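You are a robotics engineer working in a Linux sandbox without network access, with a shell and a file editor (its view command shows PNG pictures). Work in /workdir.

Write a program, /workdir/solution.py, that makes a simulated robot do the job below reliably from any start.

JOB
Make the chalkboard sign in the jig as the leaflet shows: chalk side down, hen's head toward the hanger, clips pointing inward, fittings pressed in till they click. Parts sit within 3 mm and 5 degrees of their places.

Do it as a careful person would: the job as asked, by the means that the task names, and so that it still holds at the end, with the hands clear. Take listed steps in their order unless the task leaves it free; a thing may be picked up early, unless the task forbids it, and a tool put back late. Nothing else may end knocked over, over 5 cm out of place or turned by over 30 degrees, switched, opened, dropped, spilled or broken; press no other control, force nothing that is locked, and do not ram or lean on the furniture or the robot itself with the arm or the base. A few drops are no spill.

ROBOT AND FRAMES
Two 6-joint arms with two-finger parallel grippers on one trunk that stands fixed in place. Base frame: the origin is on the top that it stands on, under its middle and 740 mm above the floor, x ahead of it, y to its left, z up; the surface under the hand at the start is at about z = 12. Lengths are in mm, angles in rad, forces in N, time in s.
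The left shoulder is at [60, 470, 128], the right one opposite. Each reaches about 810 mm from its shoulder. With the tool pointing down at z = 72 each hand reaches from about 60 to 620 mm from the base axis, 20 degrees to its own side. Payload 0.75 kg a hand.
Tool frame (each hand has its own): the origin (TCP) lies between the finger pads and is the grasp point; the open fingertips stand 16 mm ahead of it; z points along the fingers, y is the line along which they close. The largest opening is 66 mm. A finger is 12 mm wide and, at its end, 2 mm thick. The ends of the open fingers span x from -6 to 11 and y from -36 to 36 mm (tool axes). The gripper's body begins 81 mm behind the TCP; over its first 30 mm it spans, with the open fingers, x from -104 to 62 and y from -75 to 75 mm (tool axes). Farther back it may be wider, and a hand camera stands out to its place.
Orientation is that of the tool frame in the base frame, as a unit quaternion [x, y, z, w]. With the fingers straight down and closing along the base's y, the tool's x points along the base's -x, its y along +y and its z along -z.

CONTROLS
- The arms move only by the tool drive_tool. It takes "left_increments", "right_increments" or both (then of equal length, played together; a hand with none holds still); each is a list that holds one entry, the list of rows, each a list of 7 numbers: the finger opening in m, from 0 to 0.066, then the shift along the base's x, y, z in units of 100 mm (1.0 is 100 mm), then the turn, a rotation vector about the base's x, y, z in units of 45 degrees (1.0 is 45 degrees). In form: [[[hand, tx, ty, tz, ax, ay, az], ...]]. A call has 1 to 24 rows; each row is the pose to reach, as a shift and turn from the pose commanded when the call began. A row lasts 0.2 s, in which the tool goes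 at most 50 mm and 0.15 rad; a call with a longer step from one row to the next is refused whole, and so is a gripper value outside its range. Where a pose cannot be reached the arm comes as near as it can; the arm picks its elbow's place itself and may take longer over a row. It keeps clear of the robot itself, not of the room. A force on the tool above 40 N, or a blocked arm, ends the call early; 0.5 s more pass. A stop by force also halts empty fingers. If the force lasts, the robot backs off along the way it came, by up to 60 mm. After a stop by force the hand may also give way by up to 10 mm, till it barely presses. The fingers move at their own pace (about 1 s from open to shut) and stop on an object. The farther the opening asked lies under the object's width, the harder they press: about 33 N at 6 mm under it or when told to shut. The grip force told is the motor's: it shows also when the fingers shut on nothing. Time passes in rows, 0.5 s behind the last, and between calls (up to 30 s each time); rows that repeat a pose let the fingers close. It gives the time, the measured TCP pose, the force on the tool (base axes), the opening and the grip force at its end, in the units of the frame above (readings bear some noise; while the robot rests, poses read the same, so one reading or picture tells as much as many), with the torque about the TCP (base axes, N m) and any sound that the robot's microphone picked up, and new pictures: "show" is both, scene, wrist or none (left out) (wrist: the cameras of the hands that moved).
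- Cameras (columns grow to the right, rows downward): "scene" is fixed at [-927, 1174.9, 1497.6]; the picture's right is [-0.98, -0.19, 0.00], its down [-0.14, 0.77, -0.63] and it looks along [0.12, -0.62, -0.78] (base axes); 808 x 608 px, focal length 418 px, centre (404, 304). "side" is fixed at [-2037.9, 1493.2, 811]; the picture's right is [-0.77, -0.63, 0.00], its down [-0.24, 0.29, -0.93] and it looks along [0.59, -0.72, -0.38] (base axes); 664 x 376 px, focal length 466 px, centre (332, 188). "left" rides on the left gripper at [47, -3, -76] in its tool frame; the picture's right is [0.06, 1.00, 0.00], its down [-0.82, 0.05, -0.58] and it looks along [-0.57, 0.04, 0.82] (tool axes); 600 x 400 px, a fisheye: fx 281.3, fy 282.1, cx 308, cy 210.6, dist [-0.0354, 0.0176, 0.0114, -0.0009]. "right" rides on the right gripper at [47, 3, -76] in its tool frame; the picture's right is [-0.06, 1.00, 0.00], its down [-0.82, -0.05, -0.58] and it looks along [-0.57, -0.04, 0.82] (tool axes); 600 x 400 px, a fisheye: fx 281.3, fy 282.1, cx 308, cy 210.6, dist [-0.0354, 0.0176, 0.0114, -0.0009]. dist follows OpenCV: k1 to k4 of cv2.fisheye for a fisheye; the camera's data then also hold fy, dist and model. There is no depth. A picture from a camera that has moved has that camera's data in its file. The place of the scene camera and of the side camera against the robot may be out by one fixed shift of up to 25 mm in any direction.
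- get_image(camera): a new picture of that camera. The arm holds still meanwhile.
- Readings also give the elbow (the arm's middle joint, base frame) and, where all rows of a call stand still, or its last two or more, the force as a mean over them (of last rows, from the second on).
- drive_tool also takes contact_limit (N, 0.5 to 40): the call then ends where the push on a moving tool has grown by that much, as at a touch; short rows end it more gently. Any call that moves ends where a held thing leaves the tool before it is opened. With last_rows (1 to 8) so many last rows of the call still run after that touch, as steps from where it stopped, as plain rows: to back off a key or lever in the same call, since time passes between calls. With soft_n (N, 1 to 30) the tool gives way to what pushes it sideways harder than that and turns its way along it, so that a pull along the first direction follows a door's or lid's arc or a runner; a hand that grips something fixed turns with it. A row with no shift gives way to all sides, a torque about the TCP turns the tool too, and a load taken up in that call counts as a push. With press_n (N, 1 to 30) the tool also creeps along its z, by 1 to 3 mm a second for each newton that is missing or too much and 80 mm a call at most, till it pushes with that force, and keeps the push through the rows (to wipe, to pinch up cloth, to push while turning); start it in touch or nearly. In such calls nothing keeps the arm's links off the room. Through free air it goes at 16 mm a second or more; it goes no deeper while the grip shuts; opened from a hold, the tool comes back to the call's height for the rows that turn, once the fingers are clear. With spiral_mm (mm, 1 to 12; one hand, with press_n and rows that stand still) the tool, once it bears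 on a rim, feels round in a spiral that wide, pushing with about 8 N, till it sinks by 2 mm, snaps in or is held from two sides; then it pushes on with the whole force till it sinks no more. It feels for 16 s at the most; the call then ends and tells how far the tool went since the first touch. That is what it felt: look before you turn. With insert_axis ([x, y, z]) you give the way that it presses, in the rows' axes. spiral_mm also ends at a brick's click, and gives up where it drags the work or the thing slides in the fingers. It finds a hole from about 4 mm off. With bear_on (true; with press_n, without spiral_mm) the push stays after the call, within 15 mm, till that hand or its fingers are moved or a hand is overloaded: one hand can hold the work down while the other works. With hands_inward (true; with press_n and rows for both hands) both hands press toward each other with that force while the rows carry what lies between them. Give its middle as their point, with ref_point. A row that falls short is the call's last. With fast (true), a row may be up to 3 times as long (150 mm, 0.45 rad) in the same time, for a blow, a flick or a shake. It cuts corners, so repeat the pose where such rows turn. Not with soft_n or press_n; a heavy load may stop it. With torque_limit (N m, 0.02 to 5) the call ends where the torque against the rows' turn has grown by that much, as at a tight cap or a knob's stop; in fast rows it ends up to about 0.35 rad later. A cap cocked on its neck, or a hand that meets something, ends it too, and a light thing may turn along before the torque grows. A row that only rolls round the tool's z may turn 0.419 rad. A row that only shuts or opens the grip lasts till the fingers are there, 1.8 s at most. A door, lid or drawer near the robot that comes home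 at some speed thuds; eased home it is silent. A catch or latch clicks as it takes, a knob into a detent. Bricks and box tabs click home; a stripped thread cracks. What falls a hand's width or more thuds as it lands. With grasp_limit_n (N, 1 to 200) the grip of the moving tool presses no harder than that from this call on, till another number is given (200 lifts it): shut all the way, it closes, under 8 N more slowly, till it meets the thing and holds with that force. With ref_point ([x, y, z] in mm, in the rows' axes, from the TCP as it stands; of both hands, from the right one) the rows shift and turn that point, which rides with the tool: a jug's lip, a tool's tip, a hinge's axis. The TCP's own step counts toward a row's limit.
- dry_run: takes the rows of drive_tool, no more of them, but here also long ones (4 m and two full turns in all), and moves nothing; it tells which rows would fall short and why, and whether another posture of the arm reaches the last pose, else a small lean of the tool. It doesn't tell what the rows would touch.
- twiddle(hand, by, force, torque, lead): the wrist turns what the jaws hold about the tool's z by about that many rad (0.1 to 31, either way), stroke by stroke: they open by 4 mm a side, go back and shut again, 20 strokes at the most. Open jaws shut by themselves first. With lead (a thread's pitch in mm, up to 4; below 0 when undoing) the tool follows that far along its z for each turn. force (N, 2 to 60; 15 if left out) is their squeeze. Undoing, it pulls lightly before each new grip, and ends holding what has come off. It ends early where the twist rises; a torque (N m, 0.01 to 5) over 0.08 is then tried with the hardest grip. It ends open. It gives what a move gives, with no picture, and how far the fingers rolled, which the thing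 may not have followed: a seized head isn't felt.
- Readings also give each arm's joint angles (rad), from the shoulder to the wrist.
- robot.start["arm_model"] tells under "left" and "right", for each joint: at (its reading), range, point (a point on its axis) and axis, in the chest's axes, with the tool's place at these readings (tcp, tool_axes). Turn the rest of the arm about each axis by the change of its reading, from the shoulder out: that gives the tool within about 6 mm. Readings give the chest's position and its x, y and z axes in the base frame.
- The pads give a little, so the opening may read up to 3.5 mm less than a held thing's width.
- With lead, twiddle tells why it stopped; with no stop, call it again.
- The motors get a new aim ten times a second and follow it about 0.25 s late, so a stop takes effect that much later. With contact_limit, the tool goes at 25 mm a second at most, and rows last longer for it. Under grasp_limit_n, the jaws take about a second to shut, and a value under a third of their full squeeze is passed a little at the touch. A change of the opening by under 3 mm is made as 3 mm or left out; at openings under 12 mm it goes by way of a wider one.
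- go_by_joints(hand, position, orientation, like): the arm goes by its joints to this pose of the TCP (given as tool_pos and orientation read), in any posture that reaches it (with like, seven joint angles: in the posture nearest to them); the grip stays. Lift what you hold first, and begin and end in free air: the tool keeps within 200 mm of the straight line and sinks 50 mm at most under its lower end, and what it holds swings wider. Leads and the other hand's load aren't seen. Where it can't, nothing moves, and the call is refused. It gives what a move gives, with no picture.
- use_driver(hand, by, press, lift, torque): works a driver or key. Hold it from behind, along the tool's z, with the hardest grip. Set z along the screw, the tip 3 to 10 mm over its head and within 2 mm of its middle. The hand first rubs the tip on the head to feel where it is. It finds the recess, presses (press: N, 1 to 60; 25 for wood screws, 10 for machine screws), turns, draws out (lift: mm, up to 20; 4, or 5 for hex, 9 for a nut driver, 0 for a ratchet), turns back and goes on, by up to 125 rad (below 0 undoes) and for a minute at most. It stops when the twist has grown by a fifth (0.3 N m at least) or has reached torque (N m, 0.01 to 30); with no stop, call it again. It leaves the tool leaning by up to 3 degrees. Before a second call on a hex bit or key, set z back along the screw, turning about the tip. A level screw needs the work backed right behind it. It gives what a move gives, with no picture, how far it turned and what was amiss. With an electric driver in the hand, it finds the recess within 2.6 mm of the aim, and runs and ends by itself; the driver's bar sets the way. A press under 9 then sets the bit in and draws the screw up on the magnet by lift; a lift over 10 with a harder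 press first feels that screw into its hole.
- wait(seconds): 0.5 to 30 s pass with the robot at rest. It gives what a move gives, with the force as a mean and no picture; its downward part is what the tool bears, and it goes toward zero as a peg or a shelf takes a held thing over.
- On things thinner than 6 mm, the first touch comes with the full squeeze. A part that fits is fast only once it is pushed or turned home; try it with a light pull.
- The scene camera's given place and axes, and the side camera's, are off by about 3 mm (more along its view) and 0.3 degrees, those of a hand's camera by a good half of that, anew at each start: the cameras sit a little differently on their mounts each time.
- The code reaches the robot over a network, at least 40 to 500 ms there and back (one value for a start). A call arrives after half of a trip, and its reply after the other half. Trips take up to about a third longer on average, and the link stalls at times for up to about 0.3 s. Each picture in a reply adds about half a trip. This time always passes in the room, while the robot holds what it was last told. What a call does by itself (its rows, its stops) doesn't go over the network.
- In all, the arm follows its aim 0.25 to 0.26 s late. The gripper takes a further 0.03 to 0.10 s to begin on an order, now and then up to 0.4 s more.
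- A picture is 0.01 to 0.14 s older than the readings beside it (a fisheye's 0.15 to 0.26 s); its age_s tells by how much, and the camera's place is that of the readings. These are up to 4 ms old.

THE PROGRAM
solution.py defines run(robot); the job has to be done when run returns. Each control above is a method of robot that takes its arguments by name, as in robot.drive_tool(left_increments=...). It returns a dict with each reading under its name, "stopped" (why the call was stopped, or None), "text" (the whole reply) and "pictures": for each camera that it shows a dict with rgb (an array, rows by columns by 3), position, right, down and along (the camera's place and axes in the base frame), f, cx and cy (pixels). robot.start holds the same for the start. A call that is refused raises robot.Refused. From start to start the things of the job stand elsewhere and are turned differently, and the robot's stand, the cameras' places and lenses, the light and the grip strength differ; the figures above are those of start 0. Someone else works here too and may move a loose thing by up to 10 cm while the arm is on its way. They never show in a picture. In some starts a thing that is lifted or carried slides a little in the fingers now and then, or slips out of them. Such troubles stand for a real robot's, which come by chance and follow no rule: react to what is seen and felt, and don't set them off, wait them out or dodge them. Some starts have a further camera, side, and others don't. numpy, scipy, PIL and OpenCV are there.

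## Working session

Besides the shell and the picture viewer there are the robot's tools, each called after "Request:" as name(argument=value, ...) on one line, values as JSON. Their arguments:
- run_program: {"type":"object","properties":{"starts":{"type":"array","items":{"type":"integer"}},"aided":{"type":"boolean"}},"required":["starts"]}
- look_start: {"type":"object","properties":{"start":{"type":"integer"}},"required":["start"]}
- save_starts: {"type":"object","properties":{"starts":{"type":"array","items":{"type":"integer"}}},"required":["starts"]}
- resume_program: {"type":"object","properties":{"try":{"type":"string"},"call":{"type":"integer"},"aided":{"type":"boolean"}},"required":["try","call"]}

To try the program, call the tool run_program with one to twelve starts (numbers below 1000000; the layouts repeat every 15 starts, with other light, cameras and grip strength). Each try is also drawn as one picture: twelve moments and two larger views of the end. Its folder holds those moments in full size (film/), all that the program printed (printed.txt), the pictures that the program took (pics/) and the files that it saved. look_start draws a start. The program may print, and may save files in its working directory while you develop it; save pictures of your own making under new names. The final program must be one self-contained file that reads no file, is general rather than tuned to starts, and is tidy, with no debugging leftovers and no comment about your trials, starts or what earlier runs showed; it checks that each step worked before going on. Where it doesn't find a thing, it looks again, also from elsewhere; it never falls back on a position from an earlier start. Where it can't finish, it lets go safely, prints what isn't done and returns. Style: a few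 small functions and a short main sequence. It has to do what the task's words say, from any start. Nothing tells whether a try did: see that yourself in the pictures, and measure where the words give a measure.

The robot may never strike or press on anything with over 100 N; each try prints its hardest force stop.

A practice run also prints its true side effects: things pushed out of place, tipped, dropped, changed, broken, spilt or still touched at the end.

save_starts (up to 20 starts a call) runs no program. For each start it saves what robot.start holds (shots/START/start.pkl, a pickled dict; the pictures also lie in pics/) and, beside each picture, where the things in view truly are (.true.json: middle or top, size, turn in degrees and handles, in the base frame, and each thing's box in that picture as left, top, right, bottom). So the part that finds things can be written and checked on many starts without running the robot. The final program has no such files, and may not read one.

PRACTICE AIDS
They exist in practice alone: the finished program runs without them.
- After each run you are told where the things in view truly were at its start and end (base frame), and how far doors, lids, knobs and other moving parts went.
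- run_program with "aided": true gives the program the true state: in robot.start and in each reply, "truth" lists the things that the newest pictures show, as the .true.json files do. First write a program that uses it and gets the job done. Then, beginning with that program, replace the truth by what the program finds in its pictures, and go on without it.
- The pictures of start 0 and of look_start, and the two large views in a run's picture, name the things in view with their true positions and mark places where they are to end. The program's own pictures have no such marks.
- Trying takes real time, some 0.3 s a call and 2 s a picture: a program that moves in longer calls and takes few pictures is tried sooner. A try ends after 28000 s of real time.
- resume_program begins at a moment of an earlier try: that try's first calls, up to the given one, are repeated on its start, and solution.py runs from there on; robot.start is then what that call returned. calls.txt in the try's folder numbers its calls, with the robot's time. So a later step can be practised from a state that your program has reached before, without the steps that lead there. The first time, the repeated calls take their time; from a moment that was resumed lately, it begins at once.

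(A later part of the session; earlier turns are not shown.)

View /workdir/v/a.png

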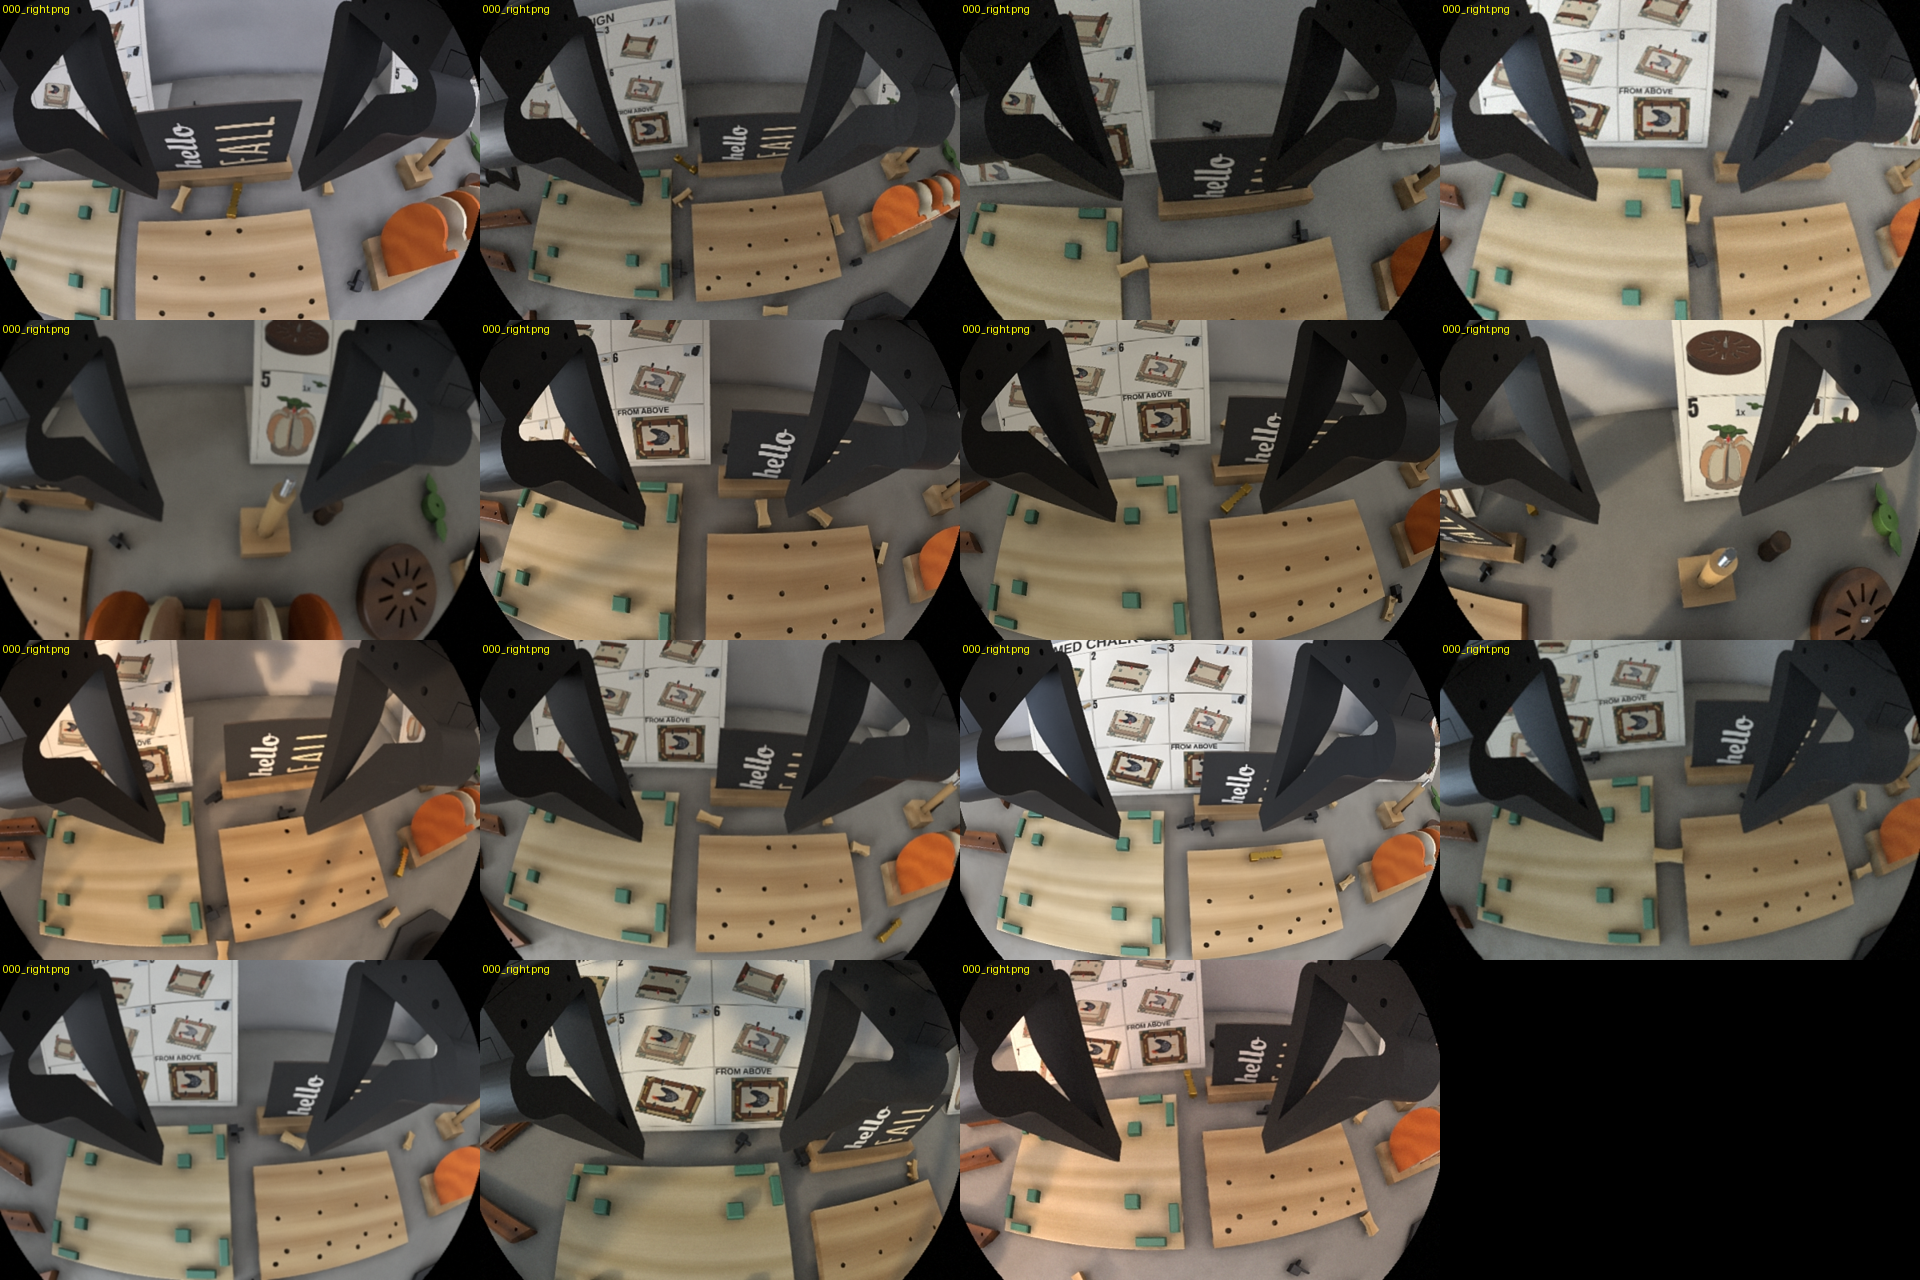

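View /workdir/v/b.png

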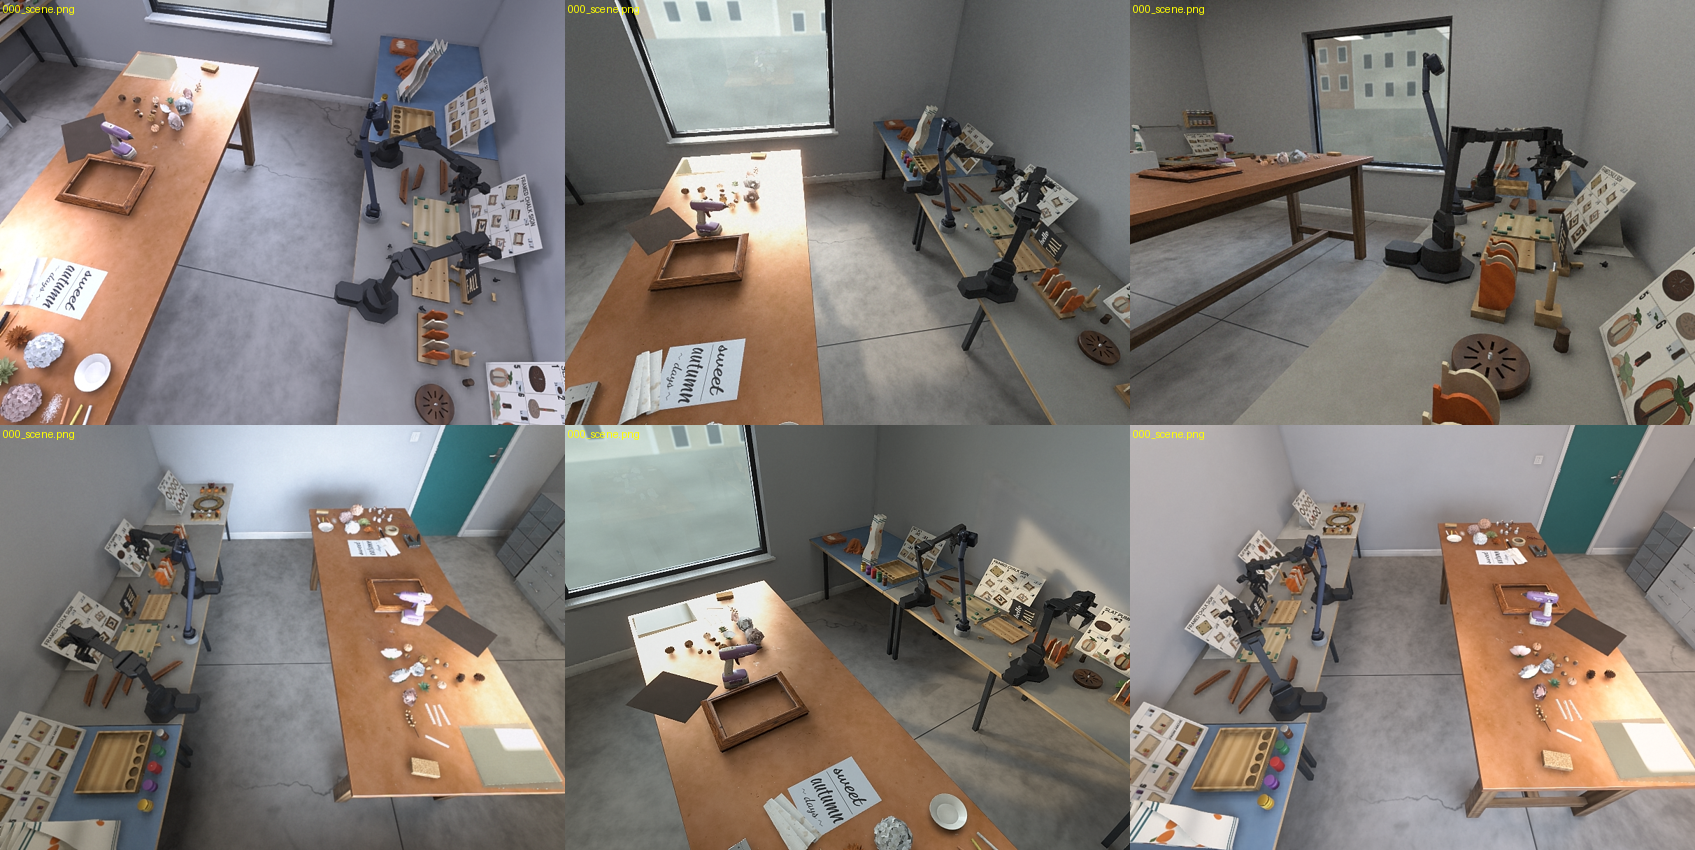

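```bash
cd /workdir; df -h . /tmp | cat; cat > dev/kin.py <<'E'
import numpy as np
from scipy.spatial.transform import Rotation as Rot
DOWN=np.array([[-1.,0,0],[0,1,0],[0,0,-1]])
def rv(v): return Rot.from_rotvec(v).as_matrix()
def Rz(a): c,s=np.cos(a),np.sin(a); return np.array([[c,-s,0],[s,c,0],[0,0,1.]])
def Ry(a): c,s=np.cos(a),np.sin(a); return np.array([[c,0,s],[0,1.,0],[-s,0,c]])
def Rx(a): c,s=np.cos(a),np.sin(a); return np.array([[1.,0,0],[0,c,-s],[0,s,c]])
def pose(R=np.eye(3),p=(0,0,0)):
    T=np.eye(4); T[:3,:3]=R; T[:3,3]=p; return T
SIDE={'left':1,'right':-1}
UP=np.hypot(300,59.55); UA=np.arctan2(59.55,300)
LO=np.array([-3.054,-1.815,0.035,-3.054,-1.833,-3.054]); HI=np.array([3.054,1.222,3.107,3.054,2.199,3.054])
def qread(h,j):
    s=-SIDE[h]; return np.array([s*j[0],j[1],j[3],s*j[4],j[5],s*j[6]])
def frames(h,q):
    T=pose(Rz(q[0]),[60,470*SIDE[h],128]); out=[T]
    for R,p in ((Ry(q[1]),(0,0,0)),(Ry(q[2]),(59.55,0,300)),(Rz(q[3]),(0,0,200)),(Ry(q[4]),(0,0,100)),(Rz(q[5]),(0,0,200))):
        T=T@pose(R,p); out.append(T)
    return out
def fk(h,q): return frames(h,q)[-1]
def ik(h,T):
    w=T[:3,3]-200*T[:3,2]-[60,470*SIDE[h],128]
    q0=np.arctan2(w[1],w[0]); r=np.hypot(w[0],w[1]); d=np.hypot(r,w[2])
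    c=(d*d-UP*UP-300**2)/(2*UP*300)
    if abs(c)>1: return None
    b=np.arccos(c)
    a=np.arctan2(r,w[2])-np.arctan2(300*np.sin(b),UP+300*np.cos(b))
    q1=a-UA; q2=b+UA
    M=(Rz(q0)@Ry(q1+q2)).T@T[:3,:3]
    q=np.array([q0,q1,q2,np.arctan2(M[1,2],M[0,2]),np.arccos(np.clip(M[2,2],-1,1)),np.arctan2(M[2,1],-M[2,0])])
    return q if np.all((q>LO)&(q<HI)) else None
if __name__=='__main__':
    import pickle
    for s in range(6):
        d=pickle.load(open(f'shots/{s}/start.pkl','rb'))
        for h in SIDE:
            q=qread(h,d[h+'_joint angles']); T=fk(h,q)
            print((T[:3,3]-d[h+'_tool_pos']).round(1),Rot.from_matrix(T[:3,:3]@Rot.from_quat(d[h+'_orientation']).as_matrix().T).as_rotvec().round(3),abs(ik(h,T)-q).max().round(5),end=' ')
            p=d['pictures'][h]; Tr=pose(Rot.from_quat(d[h+'_orientation']).as_matrix(),d[h+'_tool_pos'])
            C=np.linalg.inv(Tr)@pose(np.c_[p['right'],p['down'],p['along']],p['position'])
            print(C[:3,3].round(1),C[:3,0].round(3),C[:3,2].round(3),p['f'],p['fy'],p['cx'],p['cy'],p['dist'],p['rgb'].shape)
E
python3 dev/kin.py
```

```text
Filesystem      Size  Used Avail Use% Mounted on
/dev/vda        252G  1.5G   80G   2% /
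/dev/vda        252G  1.5G   80G   2% /
[-0.1 -0.  -0.6] [0.001 0.    0.001] 0.0 [ 45.8  -2.6 -75.1] [ 0.062  0.998 -0.   ] [-0.574  0.036  0.818] 281.3 282.1 308.0 210.6 [-0.0354  0.0176  0.0114 -0.0009] (400, 600, 3)
[-0.9  0.4 -0.1] [-0.     0.002  0.002] 0.0 [ 45.9   2.3 -76.6] [-0.059  0.998  0.001] [-0.574 -0.035  0.818] 281.3 282.1 308.0 210.6 [-0.0354  0.0176  0.0114 -0.0009] (400, 600, 3)
[-0.4 -0.1 -0.6] [ 0.001  0.003 -0.001] 0.0 [ 46.   -3.1 -75.1] [0.061 0.998 0.   ] [-0.573  0.035  0.819] 281.3 282.1 308.0 210.6 [-0.0354  0.0176  0.0114 -0.0009] (400, 600, 3)
[-0.3  0.3 -0.5] [-0.002  0.003  0.001] 0.0 [ 46.3   2.3 -76.5] [-0.059  0.998  0.001] [-0.573 -0.035  0.819] 281.3 282.1 308.0 210.6 [-0.0354  0.0176  0.0114 -0.0009] (400, 600, 3)
[ 0.1  0.3 -0.1] [0.    0.001 0.001] 0.0 [ 47.1  -3.1 -75. ] [ 0.06   0.998 -0.   ] [-0.575  0.034  0.817] 281.3 282.1 308.0 210.6 [-0.0354  0.0176  0.0114 -0.0009] (400, 600, 3)
[-0.2 -0.2 -0.1] [ 0.001  0.002 -0.   ] 0.0 [ 47.2   2.9 -76.6] [-0.061  0.998 -0.   ] [-0.574 -0.035  0.818] 281.3 282.1 308.0 210.6 [-0.0354  0.0176  0.0114 -0.0009] (400, 600, 3)
[-0.5 -0.2 -0.1] [ 0.001  0.001 -0.001] 0.0 [ 46.8  -2.6 -75.4] [ 0.06   0.998 -0.001] [-0.574  0.036  0.818] 281.3 282.1 308.0 210.6 [-0.0354  0.0176  0.0114 -0.0009] (400, 600, 3)
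[-0.1  0.5 -0.1] [0.001 0.001 0.001] 0.0 [ 46.5   3.5 -76.5] [-0.06   0.998 -0.001] [-0.574 -0.034  0.818] 281.3 282.1 308.0 210.6 [-0.0354  0.0176  0.0114 -0.0009] (400, 600, 3)
[-0.4  0.2  0. ] [-0.     0.    -0.002] 0.0 [ 46.8  -2.4 -75. ] [0.06  0.998 0.001] [-0.575  0.034  0.818] 281.3 282.1 308.0 210.6 [-0.0354  0.0176  0.0114 -0.0009] (400, 600, 3)
[-0.1  0.  -0.1] [-0.     0.001  0.   ] 0.0 [ 46.3   3.6 -76.5] [-0.059  0.998 -0.   ] [-0.575 -0.034  0.818] 281.3 282.1 308.0 210.6 [-0.0354  0.0176  0.0114 -0.0009] (400, 600, 3)
[ 0.3  0.1 -0.4] [-0.001  0.001 -0.001] 0.0 [ 46.   -3.  -74.9] [0.058 0.998 0.002] [-0.573  0.032  0.819] 281.3 282.1 308.0 210.6 [-0.0354  0.0176  0.0114 -0.0009] (400, 600, 3)
[ 0.1 -0.1  0. ] [-0.002  0.001  0.003] 0.0 [ 46.7   1.7 -76.7] [-0.059  0.998  0.001] [-0.574 -0.035  0.818] 281.3 282.1 308.0 210.6 [-0.0354  0.0176  0.0114 -0.0009] (400, 600, 3)
```

```bash
cd /workdir; cat > dev/base1.py <<'E'
import numpy as np, pickle, cv2, time
from kin import *
CAM={'left':pose(np.array([[0.060,0.998,0.0],[-0.8165,0.049,-0.575],[-0.574,0.035,0.818]]).T,[46.6,-2.9,-75.2]),
     'right':pose(np.array([[-0.060,0.998,0.0],[-0.8165,-0.049,-0.575],[-0.574,-0.035,0.818]]).T,[46.6,2.9,-76.5])}
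for T in CAM.values(): T[:3,:3]=Rot.from_matrix(T[:3,:3]).as_matrix()
class B:
    def __init__(s,robot):
        s.r=robot; s.last=robot.start; s.open={'left':66,'right':66}; s.f=open('log.pkl','ab')
        s.cmd={h:s.T(h) for h in SIDE}
    def call(s,name,**kw):
        r=getattr(s.r,name)(**kw)
        if 'time' in r: s.last=r
        rec={k:v for k,v in r.items() if k!='pictures'}
        rec['pictures']={c:{**p,'rgb':cv2.imencode('.png',p['rgb'])[1]} for c,p in (r.get('pictures') or {}).items()}
        rec['call']=(name,kw); rec['state']={k:v for k,v in s.last.items() if k not in('pictures','text','truth')}; rec['cmd']={h:T.copy() for h,T in s.cmd.items()}
        pickle.dump(rec,s.f); s.f.flush()
        return r
    def T(s,h): return pose(Rot.from_quat(s.last[h+'_orientation']).as_matrix(),s.last[h+'_tool_pos'])
    def q(s,h): return qread(h,s.last[h+'_joint angles'])
    def play(s,h,Ts,**kw):
        for k in range(0,len(Ts),24):
            T0=s.cmd[h]
            rows=[[s.open[h]/1000,*((T[:3,3]-T0[:3,3])/100),*(Rot.from_matrix(T[:3,:3]@T0[:3,:3].T).as_rotvec()/(np.pi/4))] for T in Ts[k:k+24]]
            s.cmd[h]=Ts[k:k+24][-1].copy()
            r=s.call('drive_tool',**{h+'_increments':[[list(map(float,r)) for r in rows]]},**kw)
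            odd=[l for l in r['text'].split('\n') if not l.startswith(('left_','right_','chest','time','left joints','right joints'))]
            if odd: print('NOTE',odd)
            if r['stopped']: s.cmd[h]=s.T(h); print('STOP',r['stopped']); break
        return r
    def jmove(s,h,T,hold=1,**kw):
        q0=ik(h,s.cmd[h]); q1=ik(h,T)
        if q0 is None: q0=s.q(h)
        P=[fk(h,q0+(q1-q0)*t) for t in np.linspace(0,1,200)]
        out=[s.cmd[h]]
        for i,A in enumerate(P):
            if i==199 or np.linalg.norm(A[:3,3]-out[-1][:3,3])>40 or Rot.from_matrix(A[:3,:3]@out[-1][:3,:3].T).magnitude()>0.115: out.append(A)
        return s.play(h,out[1:]+[T]*hold,**kw)
    def lmove(s,h,T,step=30,hold=1,**kw):
        T0=s.cmd[h]; d=T[:3,3]-T0[:3,3]; w=Rot.from_matrix(T[:3,:3]@T0[:3,:3].T).as_rotvec()
        n=max(1,int(np.ceil(max(np.linalg.norm(d)/step,np.linalg.norm(w)/0.13))))
        return s.play(h,[pose(rv(w*i/n)@T0[:3,:3],T0[:3,3]+d*i/n) for i in range(1,n+1)]+[T]*hold,**kw)
    def pic(s,h): return s.call('get_image',camera=h)['pictures'][h]
    def grip(s,h,w,**kw):
        s.open[h]=w; return s.play(h,[s.cmd[h]]*2,**kw)
def load(d):
    out=[]; f=open(d+'/log.pkl','rb')
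    while True:
        try: r=pickle.load(f)
        except EOFError: return out
        for p in r['pictures'].values(): p['rgb']=cv2.imdecode(p['rgb'],-1)
        out.append(r)
K=(281.3,282.1,308.0,210.6); D=(-0.0354,0.0176,0.0114,-0.0009)
def proj(P):
    r=np.hypot(P[...,0],P[...,1])+1e-9; t=np.arctan2(r,P[...,2]); t2=t*t
    d=t*(1+t2*(D[0]+t2*(D[1]+t2*(D[2]+t2*D[3]))))/r
    return np.stack([K[0]*d*P[...,0]+K[2],K[1]*d*P[...,1]+K[3]],-1)
def rays(uv):
    uv=np.asarray(uv,float); x=(uv[...,0]-K[2])/K[0]; y=(uv[...,1]-K[3])/K[1]; d=np.hypot(x,y)+1e-12; t=d.copy()
    for _ in range(8):
        t2=t*t; t=t-(t*(1+t2*(D[0]+t2*(D[1]+t2*(D[2]+t2*D[3]))))-d)/(1+t2*(3*D[0]+t2*(5*D[1]+t2*(7*D[2]+9*t2*D[3]))))
    return np.stack([np.sin(t)*x/d,np.sin(t)*y/d,np.cos(t)],-1)
def tr(T,P): return np.asarray(P)@T[:3,:3].T+T[:3,3]
inv=np.linalg.inv
E
cat > solution.py <<'E'
import sys; sys.path.insert(0,'/workdir/dev')
from base1 import *
def run(robot):
    t0=time.time()
    b=B(robot); rng=np.random.default_rng(1)
    c=[t for t in robot.start['truth'] if t['name']=='hen chalkboard'][0]['centre']
    J=np.array([c[0]-125,c[1]+315,0])
    F=[J+[sx*a,sy*bb,22] for sx in(1,-1) for sy in(1,-1) for a,bb in((55,85),(115,110),(80,145))]
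    F+=[np.array([c[0]-x,c[1]+y,16]) for x in(230,160) for y in(-90,-30,30,90)]
    F=np.array(F,float)
    park={'left':pose(DOWN,[300,480,280]),'right':pose(DOWN,[300,-480,300])}
    for h in SIDE: 
        T=b.T(h); T[2,3]=300; b.lmove(h,T); b.jmove(h,park[h])
    for h in SIDE:
        Ts=[]
        while len(Ts)<26:
            p=rng.uniform([170,-330,130],[c[0]-50,380,300])
            a=rng.uniform(0,2*np.pi); t=rng.uniform(0,0.7)*(len(Ts)%2)
            T=pose(rv([t*np.cos(a),t*np.sin(a),0])@Rz(rng.uniform(-3.1,3.1))@DOWN,p)
            if p[1]<c[1]+230 and (p[0]>c[0]-200 or p[1]<c[1]-50) and p[2]<215: continue
            q=ik(h,T)
            if q is None or q[2]<0.45 or q[4]<0.5 or abs(q[5])>2.8 or q[4]>2.1: continue
            w=tr(T,[0,0,-200])
            if np.hypot(w[0],w[1])<240 or np.hypot(p[0],p[1])<240: continue
            uv=proj(tr(inv(T@CAM[h]),F))
            ok=(uv[:,1]>10)&(((uv[:,1]<150)&(abs(uv[:,0]-308)<240))|((uv[:,1]<380)&(abs(uv[:,0]-308)<85)))
            if ok[:12].sum()<6: continue
            Ts.append((q[5],T))
        for _,T in sorted(Ts,key=lambda x:x[0]):
            A=b.cmd[h].copy()
            if min(A[2,3],T[2,3])<215:
                A[2,3]=max(A[2,3],215); U=T.copy(); U[2,3]=max(U[2,3],215)
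                if ik(h,A) is None or ik(h,U) is None: continue
                b.lmove(h,A,hold=0); b.jmove(h,U,hold=0); b.lmove(h,T,hold=2)
            else: b.jmove(h,T,hold=2)
            b.pic(h)
            print(h,(b.T(h)[:3,3]-T[:3,3]).round(1),(b.q(h)-ik(h,T)).round(3),b.last[h+'_contact_force'])
        A=b.cmd[h].copy(); A[2,3]=max(A[2,3],220); b.lmove(h,A)
        b.jmove(h,park[h])
    print('wall',t0,time.time()-t0)
E
```

```text
(no output)
```

Request:
run_program(starts=[0,1,8], aided=true)

```text
start 0: the program ran to its end; ended at 244 s after 164 calls; force stops 0; side effects: none; picture: runs/004_start0/film.png
truly, at the start (base frame, mm): long rail middle [203.0, 437.0, 11.0], turned 91.0 degrees; short rail middle [560.0, 490.0, 11.0], turned -105.0 degrees; long rail middle [345.0, 469.0, 11.0], turned -78.0 degrees; hanger rail middle [465.0, 405.0, 11.0], turned -87.0 degrees; hen chalkboard middle [475.0, -185.0, 78.0], turned -90.0 degrees; bow tie joiner middle [168.0, 118.0, 11.0], turned 172.0 degrees; bow tie joiner middle [201.0, -307.0, 11.0], turned 153.0 degrees; bow tie joiner middle [102.0, -245.0, 11.0], turned 71.0 degrees; bow tie joiner middle [393.0, -370.0, 11.0], turned 75.0 degrees; retaining clip middle [170.0, -176.0, 7.0], turned 88.0 degrees; retaining clip middle [427.0, -246.0, 7.0], turned -25.0 degrees; retaining clip middle [425.0, -169.0, 7.0], turned -53.0 degrees; retaining clip middle [600.0, -115.0, 7.0], turned 79.0 degrees; picture hanger middle [491.0, -48.0, 11.0], turned -172.0 degrees; leaflet middle [634.0, 130.0, 133.0], turned -90.0 degrees; orange pumpkin slat middle [305.0, -413.0, 78.0], turned 0.0 degrees
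truly, at the end (base frame, mm): long rail middle [203.0, 437.0, 11.0], turned 91.0 degrees; short rail middle [560.0, 490.0, 11.0], turned -105.0 degrees; long rail middle [345.0, 469.0, 11.0], turned -78.0 degrees; hanger rail middle [465.0, 405.0, 11.0], turned -87.0 degrees; hen chalkboard middle [475.0, -185.0, 78.0], turned -90.0 degrees; bow tie joiner middle [168.0, 118.0, 11.0], turned 172.0 degrees; bow tie joiner middle [201.0, -307.0, 11.0], turned 153.0 degrees; bow tie joiner middle [102.0, -245.0, 11.0], turned 71.0 degrees; bow tie joiner middle [393.0, -370.0, 11.0], turned 75.0 degrees; retaining clip middle [170.0, -176.0, 7.0], turned 88.0 degrees; retaining clip middle [427.0, -246.0, 7.0], turned -25.0 degrees; retaining clip middle [425.0, -169.0, 7.0], turned -53.0 degrees; picture hanger middle [491.0, -48.0, 11.0], turned -172.0 degrees; orange pumpkin slat middle [305.0, -495.0, 78.0], turned 0.0 degrees; cream pumpkin slat middle [305.0, -454.0, 78.0], turned 0.0 degrees; cream pumpkin slat middle [305.0, -536.0, 78.0], turned 0.0 degrees
9 -1.2  4.3] [-0.     0.016 -0.041 -0.013  0.048  0.021] [0.3, -2.2, 3.2]
left [ 1.7 -3.1 -5.8] [-0.008  0.043 -0.032  0.003  0.041 -0.006] [0.2, -1.8, -4.9]
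left [ 0.7 -0.1  5.4] [-0.001  0.022 -0.048  0.003  0.054 -0.001] [1.5, -1.8, 3.3]
left [-2.1 -0.9  0.5] [-0.007  0.023 -0.035  0.004  0.042 -0.007] [-10.8, 7.1, -5.3]
right [-0.7 -2.9 -7.3] [ 0.001  0.017  0.001 -0.007  0.025  0.004] [-6.4, -12.5, -7.0]
right [-1.8 -2.7 -6.9] [ 0.002  0.02  -0.011 -0.003  0.035 -0.002] [-8.5, -12.6, -5.7]
right [  4.2   2.5 -14.6] [ 0.002  0.05  -0.022 -0.005  0.026  0.001] [13.2, 11.7, 4.6]
right [-0.7 -1.2 -9.4] [-0.008  0.025 -0.004  0.007  0.029 -0.018] [6.4, 2.9, 1.0]
right [-1.5 -2.5 -6.6] [-0.011  0.013  0.008  0.014  0.017 -0.007] [-7.1, -5.5, -7.1]
right [ 0.4 -2.9 -7.4] [-0.008  0.015  0.004  0.012  0.019 -0.005] [-7.2, -8.4, -4.9]
right [-1.4 -0.8 -3.6] [-0.017  0.013  0.005  0.021  0.014 -0.016] [3.6, 5.1, 5.9]
right [ 0.4 -1.8 -5.2] [-0.021  0.012  0.011  0.024  0.016 -0.029] [4.8, 3.7, 5.0]
right [-3.8 -2.7 -6.8] [-0.012 -0.     0.023  0.023 -0.001 -0.017] [-7.4, -5.7, -3.1]
right [-2.7 -3.4 -7.6] [-0.009 -0.007  0.037  0.018 -0.009 -0.004] [-5.3, -6.8, -7.0]
right [-0.8 -1.2 -2.6] [-0.013  0.006  0.001  0.024  0.008 -0.015] [1.1, 0.5, 4.3]
right [ 0.5 -2.7 -8.4] [-0.013 -0.001  0.035  0.023 -0.008 -0.005] [-13.3, -13.9, -9.2]
right [-0.5 -1.3 -4.5] [-0.021  0.008  0.01   0.024  0.001 -0.022] [3.7, 6.5, 3.8]
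right [-4.1 -2.3 -8.2] [-0.011 -0.009  0.044  0.018 -0.018 -0.016] [-9.3, -2.6, -4.1]
right [-2.2 -4.8 -7.2] [-0.013 -0.01   0.037  0.021 -0.012 -0.011] [-4.1, -7.1, -4.1]
right [-0.5 -1.5 -2.7] [-0.01  -0.006  0.024  0.018 -0.014 -0.014] [1.1, 0.7, 2.7]
right [ 1.4  1.  -7.2] [-0.017  0.009  0.016  0.021 -0.013 -0.012] [6.0, 6.3, 4.3]
right [-2.  -1.5 -1.6] [-0.01  -0.008  0.017  0.026 -0.013 -0.022] [1.3, 1.3, 4.3]
right [ -0.2  -0.4 -17.9] [-0.007  0.01   0.049  0.017 -0.03  -0.01 ] [10.0, 18.0, 3.7]
right [  1.2   0.2 -18.8] [-0.006 -0.014  0.09   0.014 -0.059 -0.005] [2.1, 3.4, -2.3]
right [  0.1  -1.9 -19.4] [-0.004  0.006  0.055  0.009 -0.04  -0.006] [6.9, 18.3, 2.9]
right [ 0.7 -0.6 -4.7] [-0.012 -0.004  0.019  0.012 -0.022 -0.01 ] [0.9, 6.6, 5.1]
right [-1.5 -2.4 -0.7] [ 0.004 -0.017  0.027 -0.004 -0.03   0.009] [-0.2, 0.4, 3.7]
right [-2.1 -0.9 -7.7] [ 0.001 -0.016  0.05   0.004 -0.042 -0.003] [-5.5, -6.4, -6.0]
right [-1.7 -1.9 -8.4] [ 0.003 -0.034  0.086 -0.007 -0.059  0.002] [-7.3, -13.0, -7.9]
wall 1798075766.624742 240.05568289756775

start 1: the program ran to its end; ended at 211 s after 170 calls; force stops 0; side effects: none; picture: runs/004_start1/film.png
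truly, at the start (base frame, mm): long rail middle [172.0, 251.0, 11.0], turned 88.0 degrees; short rail middle [257.0, 324.0, 11.0], turned -102.0 degrees; long rail middle [401.0, 362.0, 11.0], turned -92.0 degrees; hanger rail middle [481.0, 297.0, 11.0], turned 94.0 degrees; hen chalkboard middle [475.0, -285.0, 78.0], turned -90.0 degrees; bow tie joiner middle [429.0, -226.0, 11.0], turned -67.0 degrees; bow tie joiner middle [433.0, -449.0, 11.0], turned 129.0 degrees; bow tie joiner middle [184.0, -20.0, 11.0], turned -64.0 degrees; bow tie joiner middle [599.0, -338.0, 11.0], turned -136.0 degrees; retaining clip middle [276.0, -463.0, 7.0], turned -176.0 degrees; retaining clip middle [108.0, -235.0, 7.0], turned 66.0 degrees; retaining clip middle [631.0, -239.0, 7.0], turned -141.0 degrees; retaining clip middle [109.0, -174.0, 7.0], turned 100.0 degrees; picture hanger middle [420.0, -304.0, 13.0], turned -16.0 degrees; orange pumpkin slat middle [305.0, -513.0, 78.0], turned 0.0 degrees; cream pumpkin slat middle [305.0, -554.0, 78.0], turned 0.0 degrees
truly, at the end (base frame, mm): long rail middle [172.0, 251.0, 11.0], turned 88.0 degrees; short rail middle [257.0, 324.0, 11.0], turned -102.0 degrees; long rail middle [401.0, 362.0, 11.0], turned -92.0 degrees; hanger rail middle [481.0, 297.0, 11.0], turned 94.0 degrees; hen chalkboard middle [475.0, -285.0, 78.0], turned -90.0 degrees; bow tie joiner middle [429.0, -226.0, 11.0], turned -67.0 degrees; bow tie joiner middle [433.0, -449.0, 11.0], turned 129.0 degrees; bow tie joiner middle [184.0, -20.0, 11.0], turned -64.0 degrees; bow tie joiner middle [599.0, -338.0, 11.0], turned -136.0 degrees; retaining clip middle [276.0, -463.0, 7.0], turned -176.0 degrees; retaining clip middle [108.0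, -235.0, 7.0], turned 66.0 degrees; retaining clip middle [109.0, -174.0, 7.0], turned 100.0 degrees; picture hanger middle [420.0, -304.0, 13.0], turned -16.0 degrees; orange pumpkin slat middle [305.0, -513.0, 78.0], turned 0.0 degrees; cream pumpkin slat middle [305.0, -554.0, 78.0], turned 0.0 degrees; orange pumpkin slat middle [305.0, -595.0, 78.0], turned 0.0 degrees
t [  2.2  -0.1 -45.9] [-0.008  0.026  0.118  0.017 -0.095  0.016] [7.1, -2.6, 1.5]
left [ -0.9   2.6 -43.8] [-0.001  0.007  0.136  0.013 -0.108  0.005] [-9.5, 7.2, -4.2]
left [  0.4   2.  -48.6] [-0.006  0.038  0.109  0.024 -0.098  0.022] [9.5, -7.8, 0.6]
right [ 1.  -0.1 -2.1] [-0.004  0.032 -0.046  0.005  0.046  0.002] [-6.6, -13.6, -8.4]
right [ 2.5  2.4 -8.3] [-0.002  0.043 -0.032  0.005  0.034 -0.008] [10.1, 8.9, 6.7]
right [ 1.3 -0.8 -2.1] [-0.004  0.043 -0.067  0.012  0.051  0.012] [-9.3, -11.1, -7.0]
right [ 3.  4. -7.] [-0.007  0.048 -0.041  0.014  0.04  -0.012] [8.7, 11.5, 7.0]
right [ 0.4  1.2 -5.1] [-0.004  0.03  -0.023  0.01   0.031 -0.01 ] [7.8, 8.2, 3.8]
right [ 0.2 -2.5 -2.4] [-0.008  0.01  -0.009  0.009  0.023 -0.007] [-7.6, -13.4, -8.0]
right [ 1.5  2.9 -5.5] [-0.003  0.034 -0.023  0.009  0.024 -0.005] [8.4, 7.8, 4.2]
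right [ 3.1 -1.1 -2.5] [-0.014  0.021 -0.027  0.017  0.025 -0.013] [-10.4, -12.2, -8.8]
right [-0.  2.  1.] [-0.004  0.014 -0.013  0.012  0.014 -0.009] [4.2, 4.0, 4.4]
right [ 0.6 -1.  -2.7] [-0.007  0.006  0.004  0.009  0.005 -0.011] [-4.5, -7.7, -5.0]
right [0.6 0.7 1.8] [-0.007  0.007 -0.011  0.01   0.012 -0.009] [2.6, 3.7, 3.4]
right [-1.7  0.6 -2.3] [-0.001 -0.     0.01   0.014  0.     0.   ] [-11.4, -12.6, -8.7]
right [ 4.1  2.  -5.3] [-0.008  0.028 -0.019  0.006  0.011 -0.002] [8.3, 10.7, 5.3]
right [ 4.   2.5 -1.4] [-0.002  0.022 -0.015  0.005  0.007  0.004] [7.5, 4.0, 3.4]
right [-1.9 -2.9 -1.4] [-0.006 -0.008  0.015  0.012 -0.001 -0.011] [-5.6, -6.6, -4.9]
right [ 2.8  1.3 -3.3] [ 0.001  0.013 -0.005 -0.003 -0.003  0.006] [7.2, 5.6, 0.5]
right [  0.1   3.9 -15.3] [-0.002  0.044 -0.027  0.01   0.013 -0.001] [9.4, 21.6, 5.9]
right [ 0.1  1.9 -3.4] [ 0.005  0.015 -0.005 -0.004  0.005 -0.001] [4.6, 6.7, 4.7]
right [-1.1 -0.9 -0.2] [ 0.001 -0.003  0.006 -0.001 -0.    -0.001] [-6.9, -6.8, -5.2]
right [0.7 0.8 0.7] [-0.005  0.006 -0.007  0.005  0.004 -0.008] [1.1, 6.9, 3.5]
right [-1.  -1.3 -3.2] [ 0.008 -0.001  0.01  -0.019 -0.     0.007] [-6.1, -5.9, -5.3]
right [-0.7 -0.9 -1.9] [ 0.005 -0.001  0.009 -0.01   0.001 -0.006] [-5.5, -9.8, -5.6]
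right [ 0.2  1.9 -6.9] [ 0.009  0.022 -0.013 -0.014  0.016 -0.   ] [-3.5, -6.1, -7.6]
right [  0.4  -0.4 -14. ] [ 0.005  0.032 -0.01  -0.013  0.01   0.008] [10.6, 16.5, 1.6]
right [ 1.2  1.5 -2.5] [ 0.006  0.024 -0.019 -0.01   0.019  0.003] [3.0, 7.8, 4.1]
right [-0.3 -0.3 -3. ] [ 0.007  0.018 -0.027 -0.022  0.03   0.021] [-8.2, -6.8, -3.7]
wall 1798075766.0620222 222.74131059646606

start 8: the program ran to its end; ended at 170 s after 158 calls; force stops 0; side effects: none; picture: runs/004_start8/film.png
truly, at the start (base frame, mm): long rail middle [205.0, 519.0, 11.0], turned -88.0 degrees; short rail middle [359.0, 516.0, 11.0], turned -98.0 degrees; long rail middle [511.0, 547.0, 11.0], turned -61.0 degrees; hanger rail middle [6.0, 249.0, 11.0], turned 66.0 degrees; hen chalkboard middle [425.0, -135.0, 78.0], turned -90.0 degrees; bow tie joiner middle [51.0, -115.0, 11.0], turned -102.0 degrees; bow tie joiner middle [154.0, 18.0, 11.0], turned -21.0 degrees; bow tie joiner middle [386.0, -25.0, 11.0], turned 86.0 degrees; bow tie joiner middle [64.0, -331.0, 11.0], turned -10.0 degrees; retaining clip middle [122.0, 175.0, 7.0], turned -95.0 degrees; retaining clip middle [87.0, 124.0, 7.0], turned 5.0 degrees; retaining clip middle [420.0, -296.0, 7.0], turned -169.0 degrees; retaining clip middle [380.0, -169.0, 7.0], turned 4.0 degrees; picture hanger middle [503.0, -247.0, 11.0], turned -145.0 degrees; threaded post middle [375.0, -500.0, 83.0], turned -90.0 degrees; orange pumpkin slat middle [256.0, -451.0, 78.0], turned 0.0 degrees
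truly, at the end (base frame, mm): long rail middle [205.0, 519.0, 11.0], turned -88.0 degrees; short rail middle [359.0, 516.0, 11.0], turned -98.0 degrees; long rail middle [511.0, 547.0, 11.0], turned -61.0 degrees; hanger rail middle [6.0, 249.0, 11.0], turned 66.0 degrees; hen chalkboard middle [425.0, -135.0, 78.0], turned -90.0 degrees; bow tie joiner middle [51.0, -115.0, 11.0], turned -102.0 degrees; bow tie joiner middle [154.0, 18.0, 11.0], turned -21.0 degrees; bow tie joiner middle [386.0, -25.0, 11.0], turned 86.0 degrees; bow tie joiner middle [64.0, -331.0, 11.0], turned -10.0 degrees; retaining clip middle [122.0, 175.0, 7.0], turned -95.0 degrees; retaining clip middle [87.0, 124.0, 7.0], turned 5.0 degrees; retaining clip middle [420.0, -296.0, 7.0], turned -169.0 degrees; retaining clip middle [380.0, -169.0, 7.0], turned 4.0 degrees; cream pumpkin slat middle [255.0, -486.0, 78.0], turned 0.0 degrees; orange pumpkin slat middle [256.0, -451.0, 78.0], turned 0.0 degrees; orange pumpkin slat middle [255.0, -527.0, 78.0], turned 0.0 degrees
 [8.2, -6.3, 4.0]
left [ 1.5 -1.7 -2.2] [-0.005  0.029 -0.023  0.002  0.028 -0.006] [6.8, -1.7, 5.0]
left [-1.5  1.1 -3.3] [ 0.002  0.01  -0.003 -0.003  0.018 -0.003] [-8.3, 6.8, -5.2]
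left [ 0.9 -1.6 -6.5] [ 0.001  0.035 -0.024 -0.002  0.031 -0.001] [7.6, -8.9, 3.1]
right [ 1.7 -0.5 -1.4] [-0.012  0.021 -0.03   0.017  0.028 -0.004] [-5.2, -11.1, -6.1]
right [1.  0.5 0.2] [-0.007  0.022 -0.016  0.007  0.025 -0.01 ] [6.4, 1.7, 3.9]
right [ 2.1 -0.7 -1.3] [-0.011  0.024 -0.031  0.017  0.032 -0.003] [-9.8, -8.9, -8.7]
right [ 1.7  0.2 -2.1] [-0.014  0.019 -0.013  0.018  0.017 -0.021] [5.7, 4.6, 4.2]
right [-0.2 -1.9 -2.4] [-0.01   0.005  0.002  0.016  0.009 -0.009] [-7.5, -7.8, -5.1]
right [ 2.5  4.1 -3.2] [-0.007  0.027 -0.021  0.018  0.013 -0.008] [7.2, 6.5, 3.7]
right [ 2.1  1.4 -1.2] [-0.007  0.019 -0.014  0.01   0.013 -0.012] [5.8, 5.2, 5.7]
right [-0.7  0.7  3.6] [-0.006  0.001 -0.013  0.014  0.015 -0.013] [0.2, 0.6, 3.8]
right [ 1.2 -0.7 -1.7] [-0.007  0.01  -0.004  0.013  0.01  -0.003] [-8.5, -9.4, -7.2]
right [0.9 0.8 1.3] [-0.015  0.009 -0.009  0.016  0.008 -0.021] [3.8, 3.8, 4.5]
right [2.1 0.3 0.1] [-0.011  0.01  -0.007  0.011  0.008 -0.011] [4.8, 4.1, 4.8]
right [-1.5 -0.   0.4] [-0.006 -0.003  0.003  0.012  0.003 -0.008] [-4.7, -2.9, -5.9]
right [ 1.3  0.5 -2.2] [-0.005  0.01  -0.008  0.009  0.005 -0.004] [-10.2, -12.5, -7.8]
right [ 3.6  2.6 -3.9] [-0.011  0.02  -0.009  0.01   0.003 -0.007] [5.5, 7.8, 5.0]
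right [ 0.8  1.8 -2.9] [-0.002  0.015 -0.006  0.009  0.003 -0.01 ] [7.2, 4.3, 3.4]
right [ 0.6 -2.1 -0.7] [-0.008 -0.004  0.008  0.007 -0.001 -0.013] [-4.6, -8.1, -5.3]
right [ 3.5  1.7 -3. ] [-0.011  0.021 -0.014  0.007  0.008 -0.01 ] [4.7, 8.7, 2.7]
right [ 0.4  0.4 -1.8] [-0.003  0.001  0.006  0.007 -0.005 -0.009] [-8.5, -11.0, -7.1]
right [2.  1.  0.3] [-0.011  0.009 -0.008  0.007  0.002 -0.009] [4.3, 5.9, 3.3]
right [ 0.3 -1.  -0.7] [-0.002 -0.003  0.008 -0.    -0.003 -0.003] [-5.3, -6.6, -3.9]
right [ 2.8  1.1 -9.3] [-0.008  0.02   0.006  0.007  0.001 -0.006] [1.0, 0.8, -3.8]
right [-0.8  0.3  3. ] [-0.001 -0.003 -0.003  0.005  0.001 -0.008] [1.3, 1.2, 3.8]
right [ 2.6  1.7 -8.8] [ 0.004  0.022 -0.001 -0.011  0.003 -0.   ] [-0.3, -0.4, -5.0]
right [-0.1 -0.1 -3. ] [ 0.003  0.005  0.004 -0.007  0.003 -0.004] [-6.8, -14.6, -6.0]
right [  1.1   3.9 -10.5] [ 0.006  0.03  -0.01  -0.012  0.008 -0.002] [7.3, 16.4, 7.4]
right [ 2.   2.8 -6. ] [ 0.01   0.026 -0.017 -0.021  0.015  0.009] [6.3, 8.2, 4.5]
wall 1798075764.8544297 191.49108695983887
```

```bash
cd /workdir; ls runs; cat runs/004_start0/printed.txt | cut -c1-200; tail -n 1 runs/00[4-6]*/printed.txt
```

```text
002_start0
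003_start0
004_start0
004_start1
004_start8
NOTE ['right hand out of reach, approached as far as the arm can: row 3 (row 3: joint 5 at its end (1 is at the shoulder); short by 10.0 mm and 0.0 rad)']
left [0.1 2.8 0.7] [-0.004  0.011 -0.016  0.017  0.029  0.001] [-7.4, 7.1, -5.8]
left [ 2.8 -0.8 -2.8] [-0.009  0.027 -0.032  0.024  0.026 -0.015] [8.4, -6.9, 3.3]
left [-0.1  0.8  1.7] [-0.007 -0.002 -0.004  0.016  0.007 -0.015] [0.9, -1.1, 2.0]
left [ 0.2 -2.5 -7. ] [-0.005  0.02  -0.001  0.007  0.003 -0.009] [0.1, -1.4, -5.2]
left [-0.9  1.9  5.4] [-0.002 -0.018  0.002  0.005  0.005 -0.006] [0.2, -0.5, 4.3]
left [-0.6  0.1  3.5] [ 0.003 -0.007 -0.003 -0.007  0.004  0.005] [1.3, -2.5, 3.5]
left [-0.1 -1.   0.7] [ 0.001  0.    -0.002 -0.01   0.    -0.   ] [-9.0, 4.5, -6.3]
left [ 0.3 -0.1  6.5] [ 0.018 -0.011 -0.015 -0.018  0.012  0.024] [0.0, 0.4, 4.3]
left [-1.8  0.5  0.6] [ 0.003 -0.008  0.007 -0.009 -0.003  0.002] [-5.6, 4.4, -5.4]
left [-1.6 -0.9  4.4] [ 0.004 -0.003 -0.012 -0.017  0.011  0.002] [0.3, -1.9, 3.3]
left [0.3 1.  6. ] [ 0.01  -0.008 -0.012 -0.012  0.015  0.013] [1.3, -0.9, 3.5]
left [ 1.9 -1.8  3.6] [ 0.002  0.008 -0.014 -0.011  0.007 -0.01 ] [6.5, -1.9, 2.9]
left [-0.7  0.6  6. ] [ 0.014 -0.004 -0.015 -0.019  0.023  0.019] [0.5, -1.1, 3.9]
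left [ 2.3 -0.1 -0.1] [ 0.007  0.05  -0.087 -0.024  0.051 -0.031] [3.8, -2.7, 3.4]
left [-0.4  1.1  4.5] [ 0.016  0.003 -0.018 -0.024  0.03   0.017] [3.3, -1.4, 3.0]
left [-0.8 -0.1  0.3] [ 0.011  0.009 -0.01  -0.019  0.018  0.006] [-5.0, 4.5, -4.7]
left [-0.5 -0.3  5.5] [ 0.012  0.003 -0.027 -0.029  0.03   0.029] [0.5, -1.0, 3.5]
left [-0.5  1.   5.4] [ 0.013  0.003 -0.017 -0.007  0.034  0.003] [0.7, 0.4, 3.9]
left [0.1 0.2 5.6] [ 0.009  0.01  -0.027 -0.012  0.035  0.007] [1.7, 0.3, 3.1]
left [  1.    2.3 -11.6] [ 0.01   0.043 -0.031 -0.012  0.04   0.003] [11.8, -11.7, 1.8]
left [ 4.  -2.5 -2. ] [ 0.     0.041 -0.043 -0.007  0.037 -0.006] [8.7, -4.1, 4.0]
left [ 0.8 -0.2  4.3] [ 0.006  0.022 -0.049 -0.017  0.046  0.023] [1.0, -1.6, 3.8]
left [-0.9 -1.2  4.3] [-0.     0.016 -0.041 -0.013  0.048  0.021] [0.3, -2.2, 3.2]
left [ 1.7 -3.1 -5.8] [-0.008  0.043 -0.032  0.003  0.041 -0.006] [0.2, -1.8, -4.9]
left [ 0.7 -0.1  5.4] [-0.001  0.022 -0.048  0.003  0.054 -0.001] [1.5, -1.8, 3.3]
left [-2.1 -0.9  0.5] [-0.007  0.023 -0.035  0.004  0.042 -0.007] [-10.8, 7.1, -5.3]
right [-0.7 -2.9 -7.3] [ 0.001  0.017  0.001 -0.007  0.025  0.004] [-6.4, -12.5, -7.0]
right [-1.8 -2.7 -6.9] [ 0.002  0.02  -0.011 -0.003  0.035 -0.002] [-8.5, -12.6, -5.7]
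right [  4.2   2.5 -14.6] [ 0.002  0.05  -0.022 -0.005  0.026  0.001] [13.2, 11.7, 4.6]
right [-0.7 -1.2 -9.4] [-0.008  0.025 -0.004  0.007  0.029 -0.018] [6.4, 2.9, 1.0]
right [-1.5 -2.5 -6.6] [-0.011  0.013  0.008  0.014  0.017 -0.007] [-7.1, -5.5, -7.1]
right [ 0.4 -2.9 -7.4] [-0.008  0.015  0.004  0.012  0.019 -0.005] [-7.2, -8.4, -4.9]
right [-1.4 -0.8 -3.6] [-0.017  0.013  0.005  0.021  0.014 -0.016] [3.6, 5.1, 5.9]
right [ 0.4 -1.8 -5.2] [-0.021  0.012  0.011  0.024  0.016 -0.029] [4.8, 3.7, 5.0]
right [-3.8 -2.7 -6.8] [-0.012 -0.     0.023  0.023 -0.001 -0.017] [-7.4, -5.7, -3.1]
right [-2.7 -3.4 -7.6] [-0.009 -0.007  0.037  0.018 -0.009 -0.004] [-5.3, -6.8, -7.0]
right [-0.8 -1.2 -2.6] [-0.013  0.006  0.001  0.024  0.008 -0.015] [1.1, 0.5, 4.3]
right [ 0.5 -2.7 -8.4] [-0.013 -0.001  0.035  0.023 -0.008 -0.005] [-13.3, -13.9, -9.2]
right [-0.5 -1.3 -4.5] [-0.021  0.008  0.01   0.024  0.001 -0.022] [3.7, 6.5, 3.8]
right [-4.1 -2.3 -8.2] [-0.011 -0.009  0.044  0.018 -0.018 -0.016] [-9.3, -2.6, -4.1]
right [-2.2 -4.8 -7.2] [-0.013 -0.01   0.037  0.021 -0.012 -0.011] [-4.1, -7.1, -4.1]
right [-0.5 -1.5 -2.7] [-0.01  -0.006  0.024  0.018 -0.014 -0.014] [1.1, 0.7, 2.7]
right [ 1.4  1.  -7.2] [-0.017  0.009  0.016  0.021 -0.013 -0.012] [6.0, 6.3, 4.3]
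right [-2.  -1.5 -1.6] [-0.01  -0.008  0.017  0.026 -0.013 -0.022] [1.3, 1.3, 4.3]
right [ -0.2  -0.4 -17.9] [-0.007  0.01   0.049  0.017 -0.03  -0.01 ] [10.0, 18.0, 3.7]
right [  1.2   0.2 -18.8] [-0.006 -0.014  0.09   0.014 -0.059 -0.005] [2.1, 3.4, -2.3]
right [  0.1  -1.9 -19.4] [-0.004  0.006  0.055  0.009 -0.04  -0.006] [6.9, 18.3, 2.9]
right [ 0.7 -0.6 -4.7] [-0.012 -0.004  0.019  0.012 -0.022 -0.01 ] [0.9, 6.6, 5.1]
right [-1.5 -2.4 -0.7] [ 0.004 -0.017  0.027 -0.004 -0.03   0.009] [-0.2, 0.4, 3.7]
right [-2.1 -0.9 -7.7] [ 0.001 -0.016  0.05   0.004 -0.042 -0.003] [-5.5, -6.4, -6.0]
right [-1.7 -1.9 -8.4] [ 0.003 -0.034  0.086 -0.007 -0.059  0.002] [-7.3, -13.0, -7.9]
wall 1798075766.624742 240.05568289756775
==> runs/004_start0/printed.txt <==
wall 1798075766.624742 240.05568289756775

==> runs/004_start1/printed.txt <==
wall 1798075766.0620222 222.74131059646606

==> runs/004_start8/printed.txt <==
wall 1798075764.8544297 191.49108695983887
```

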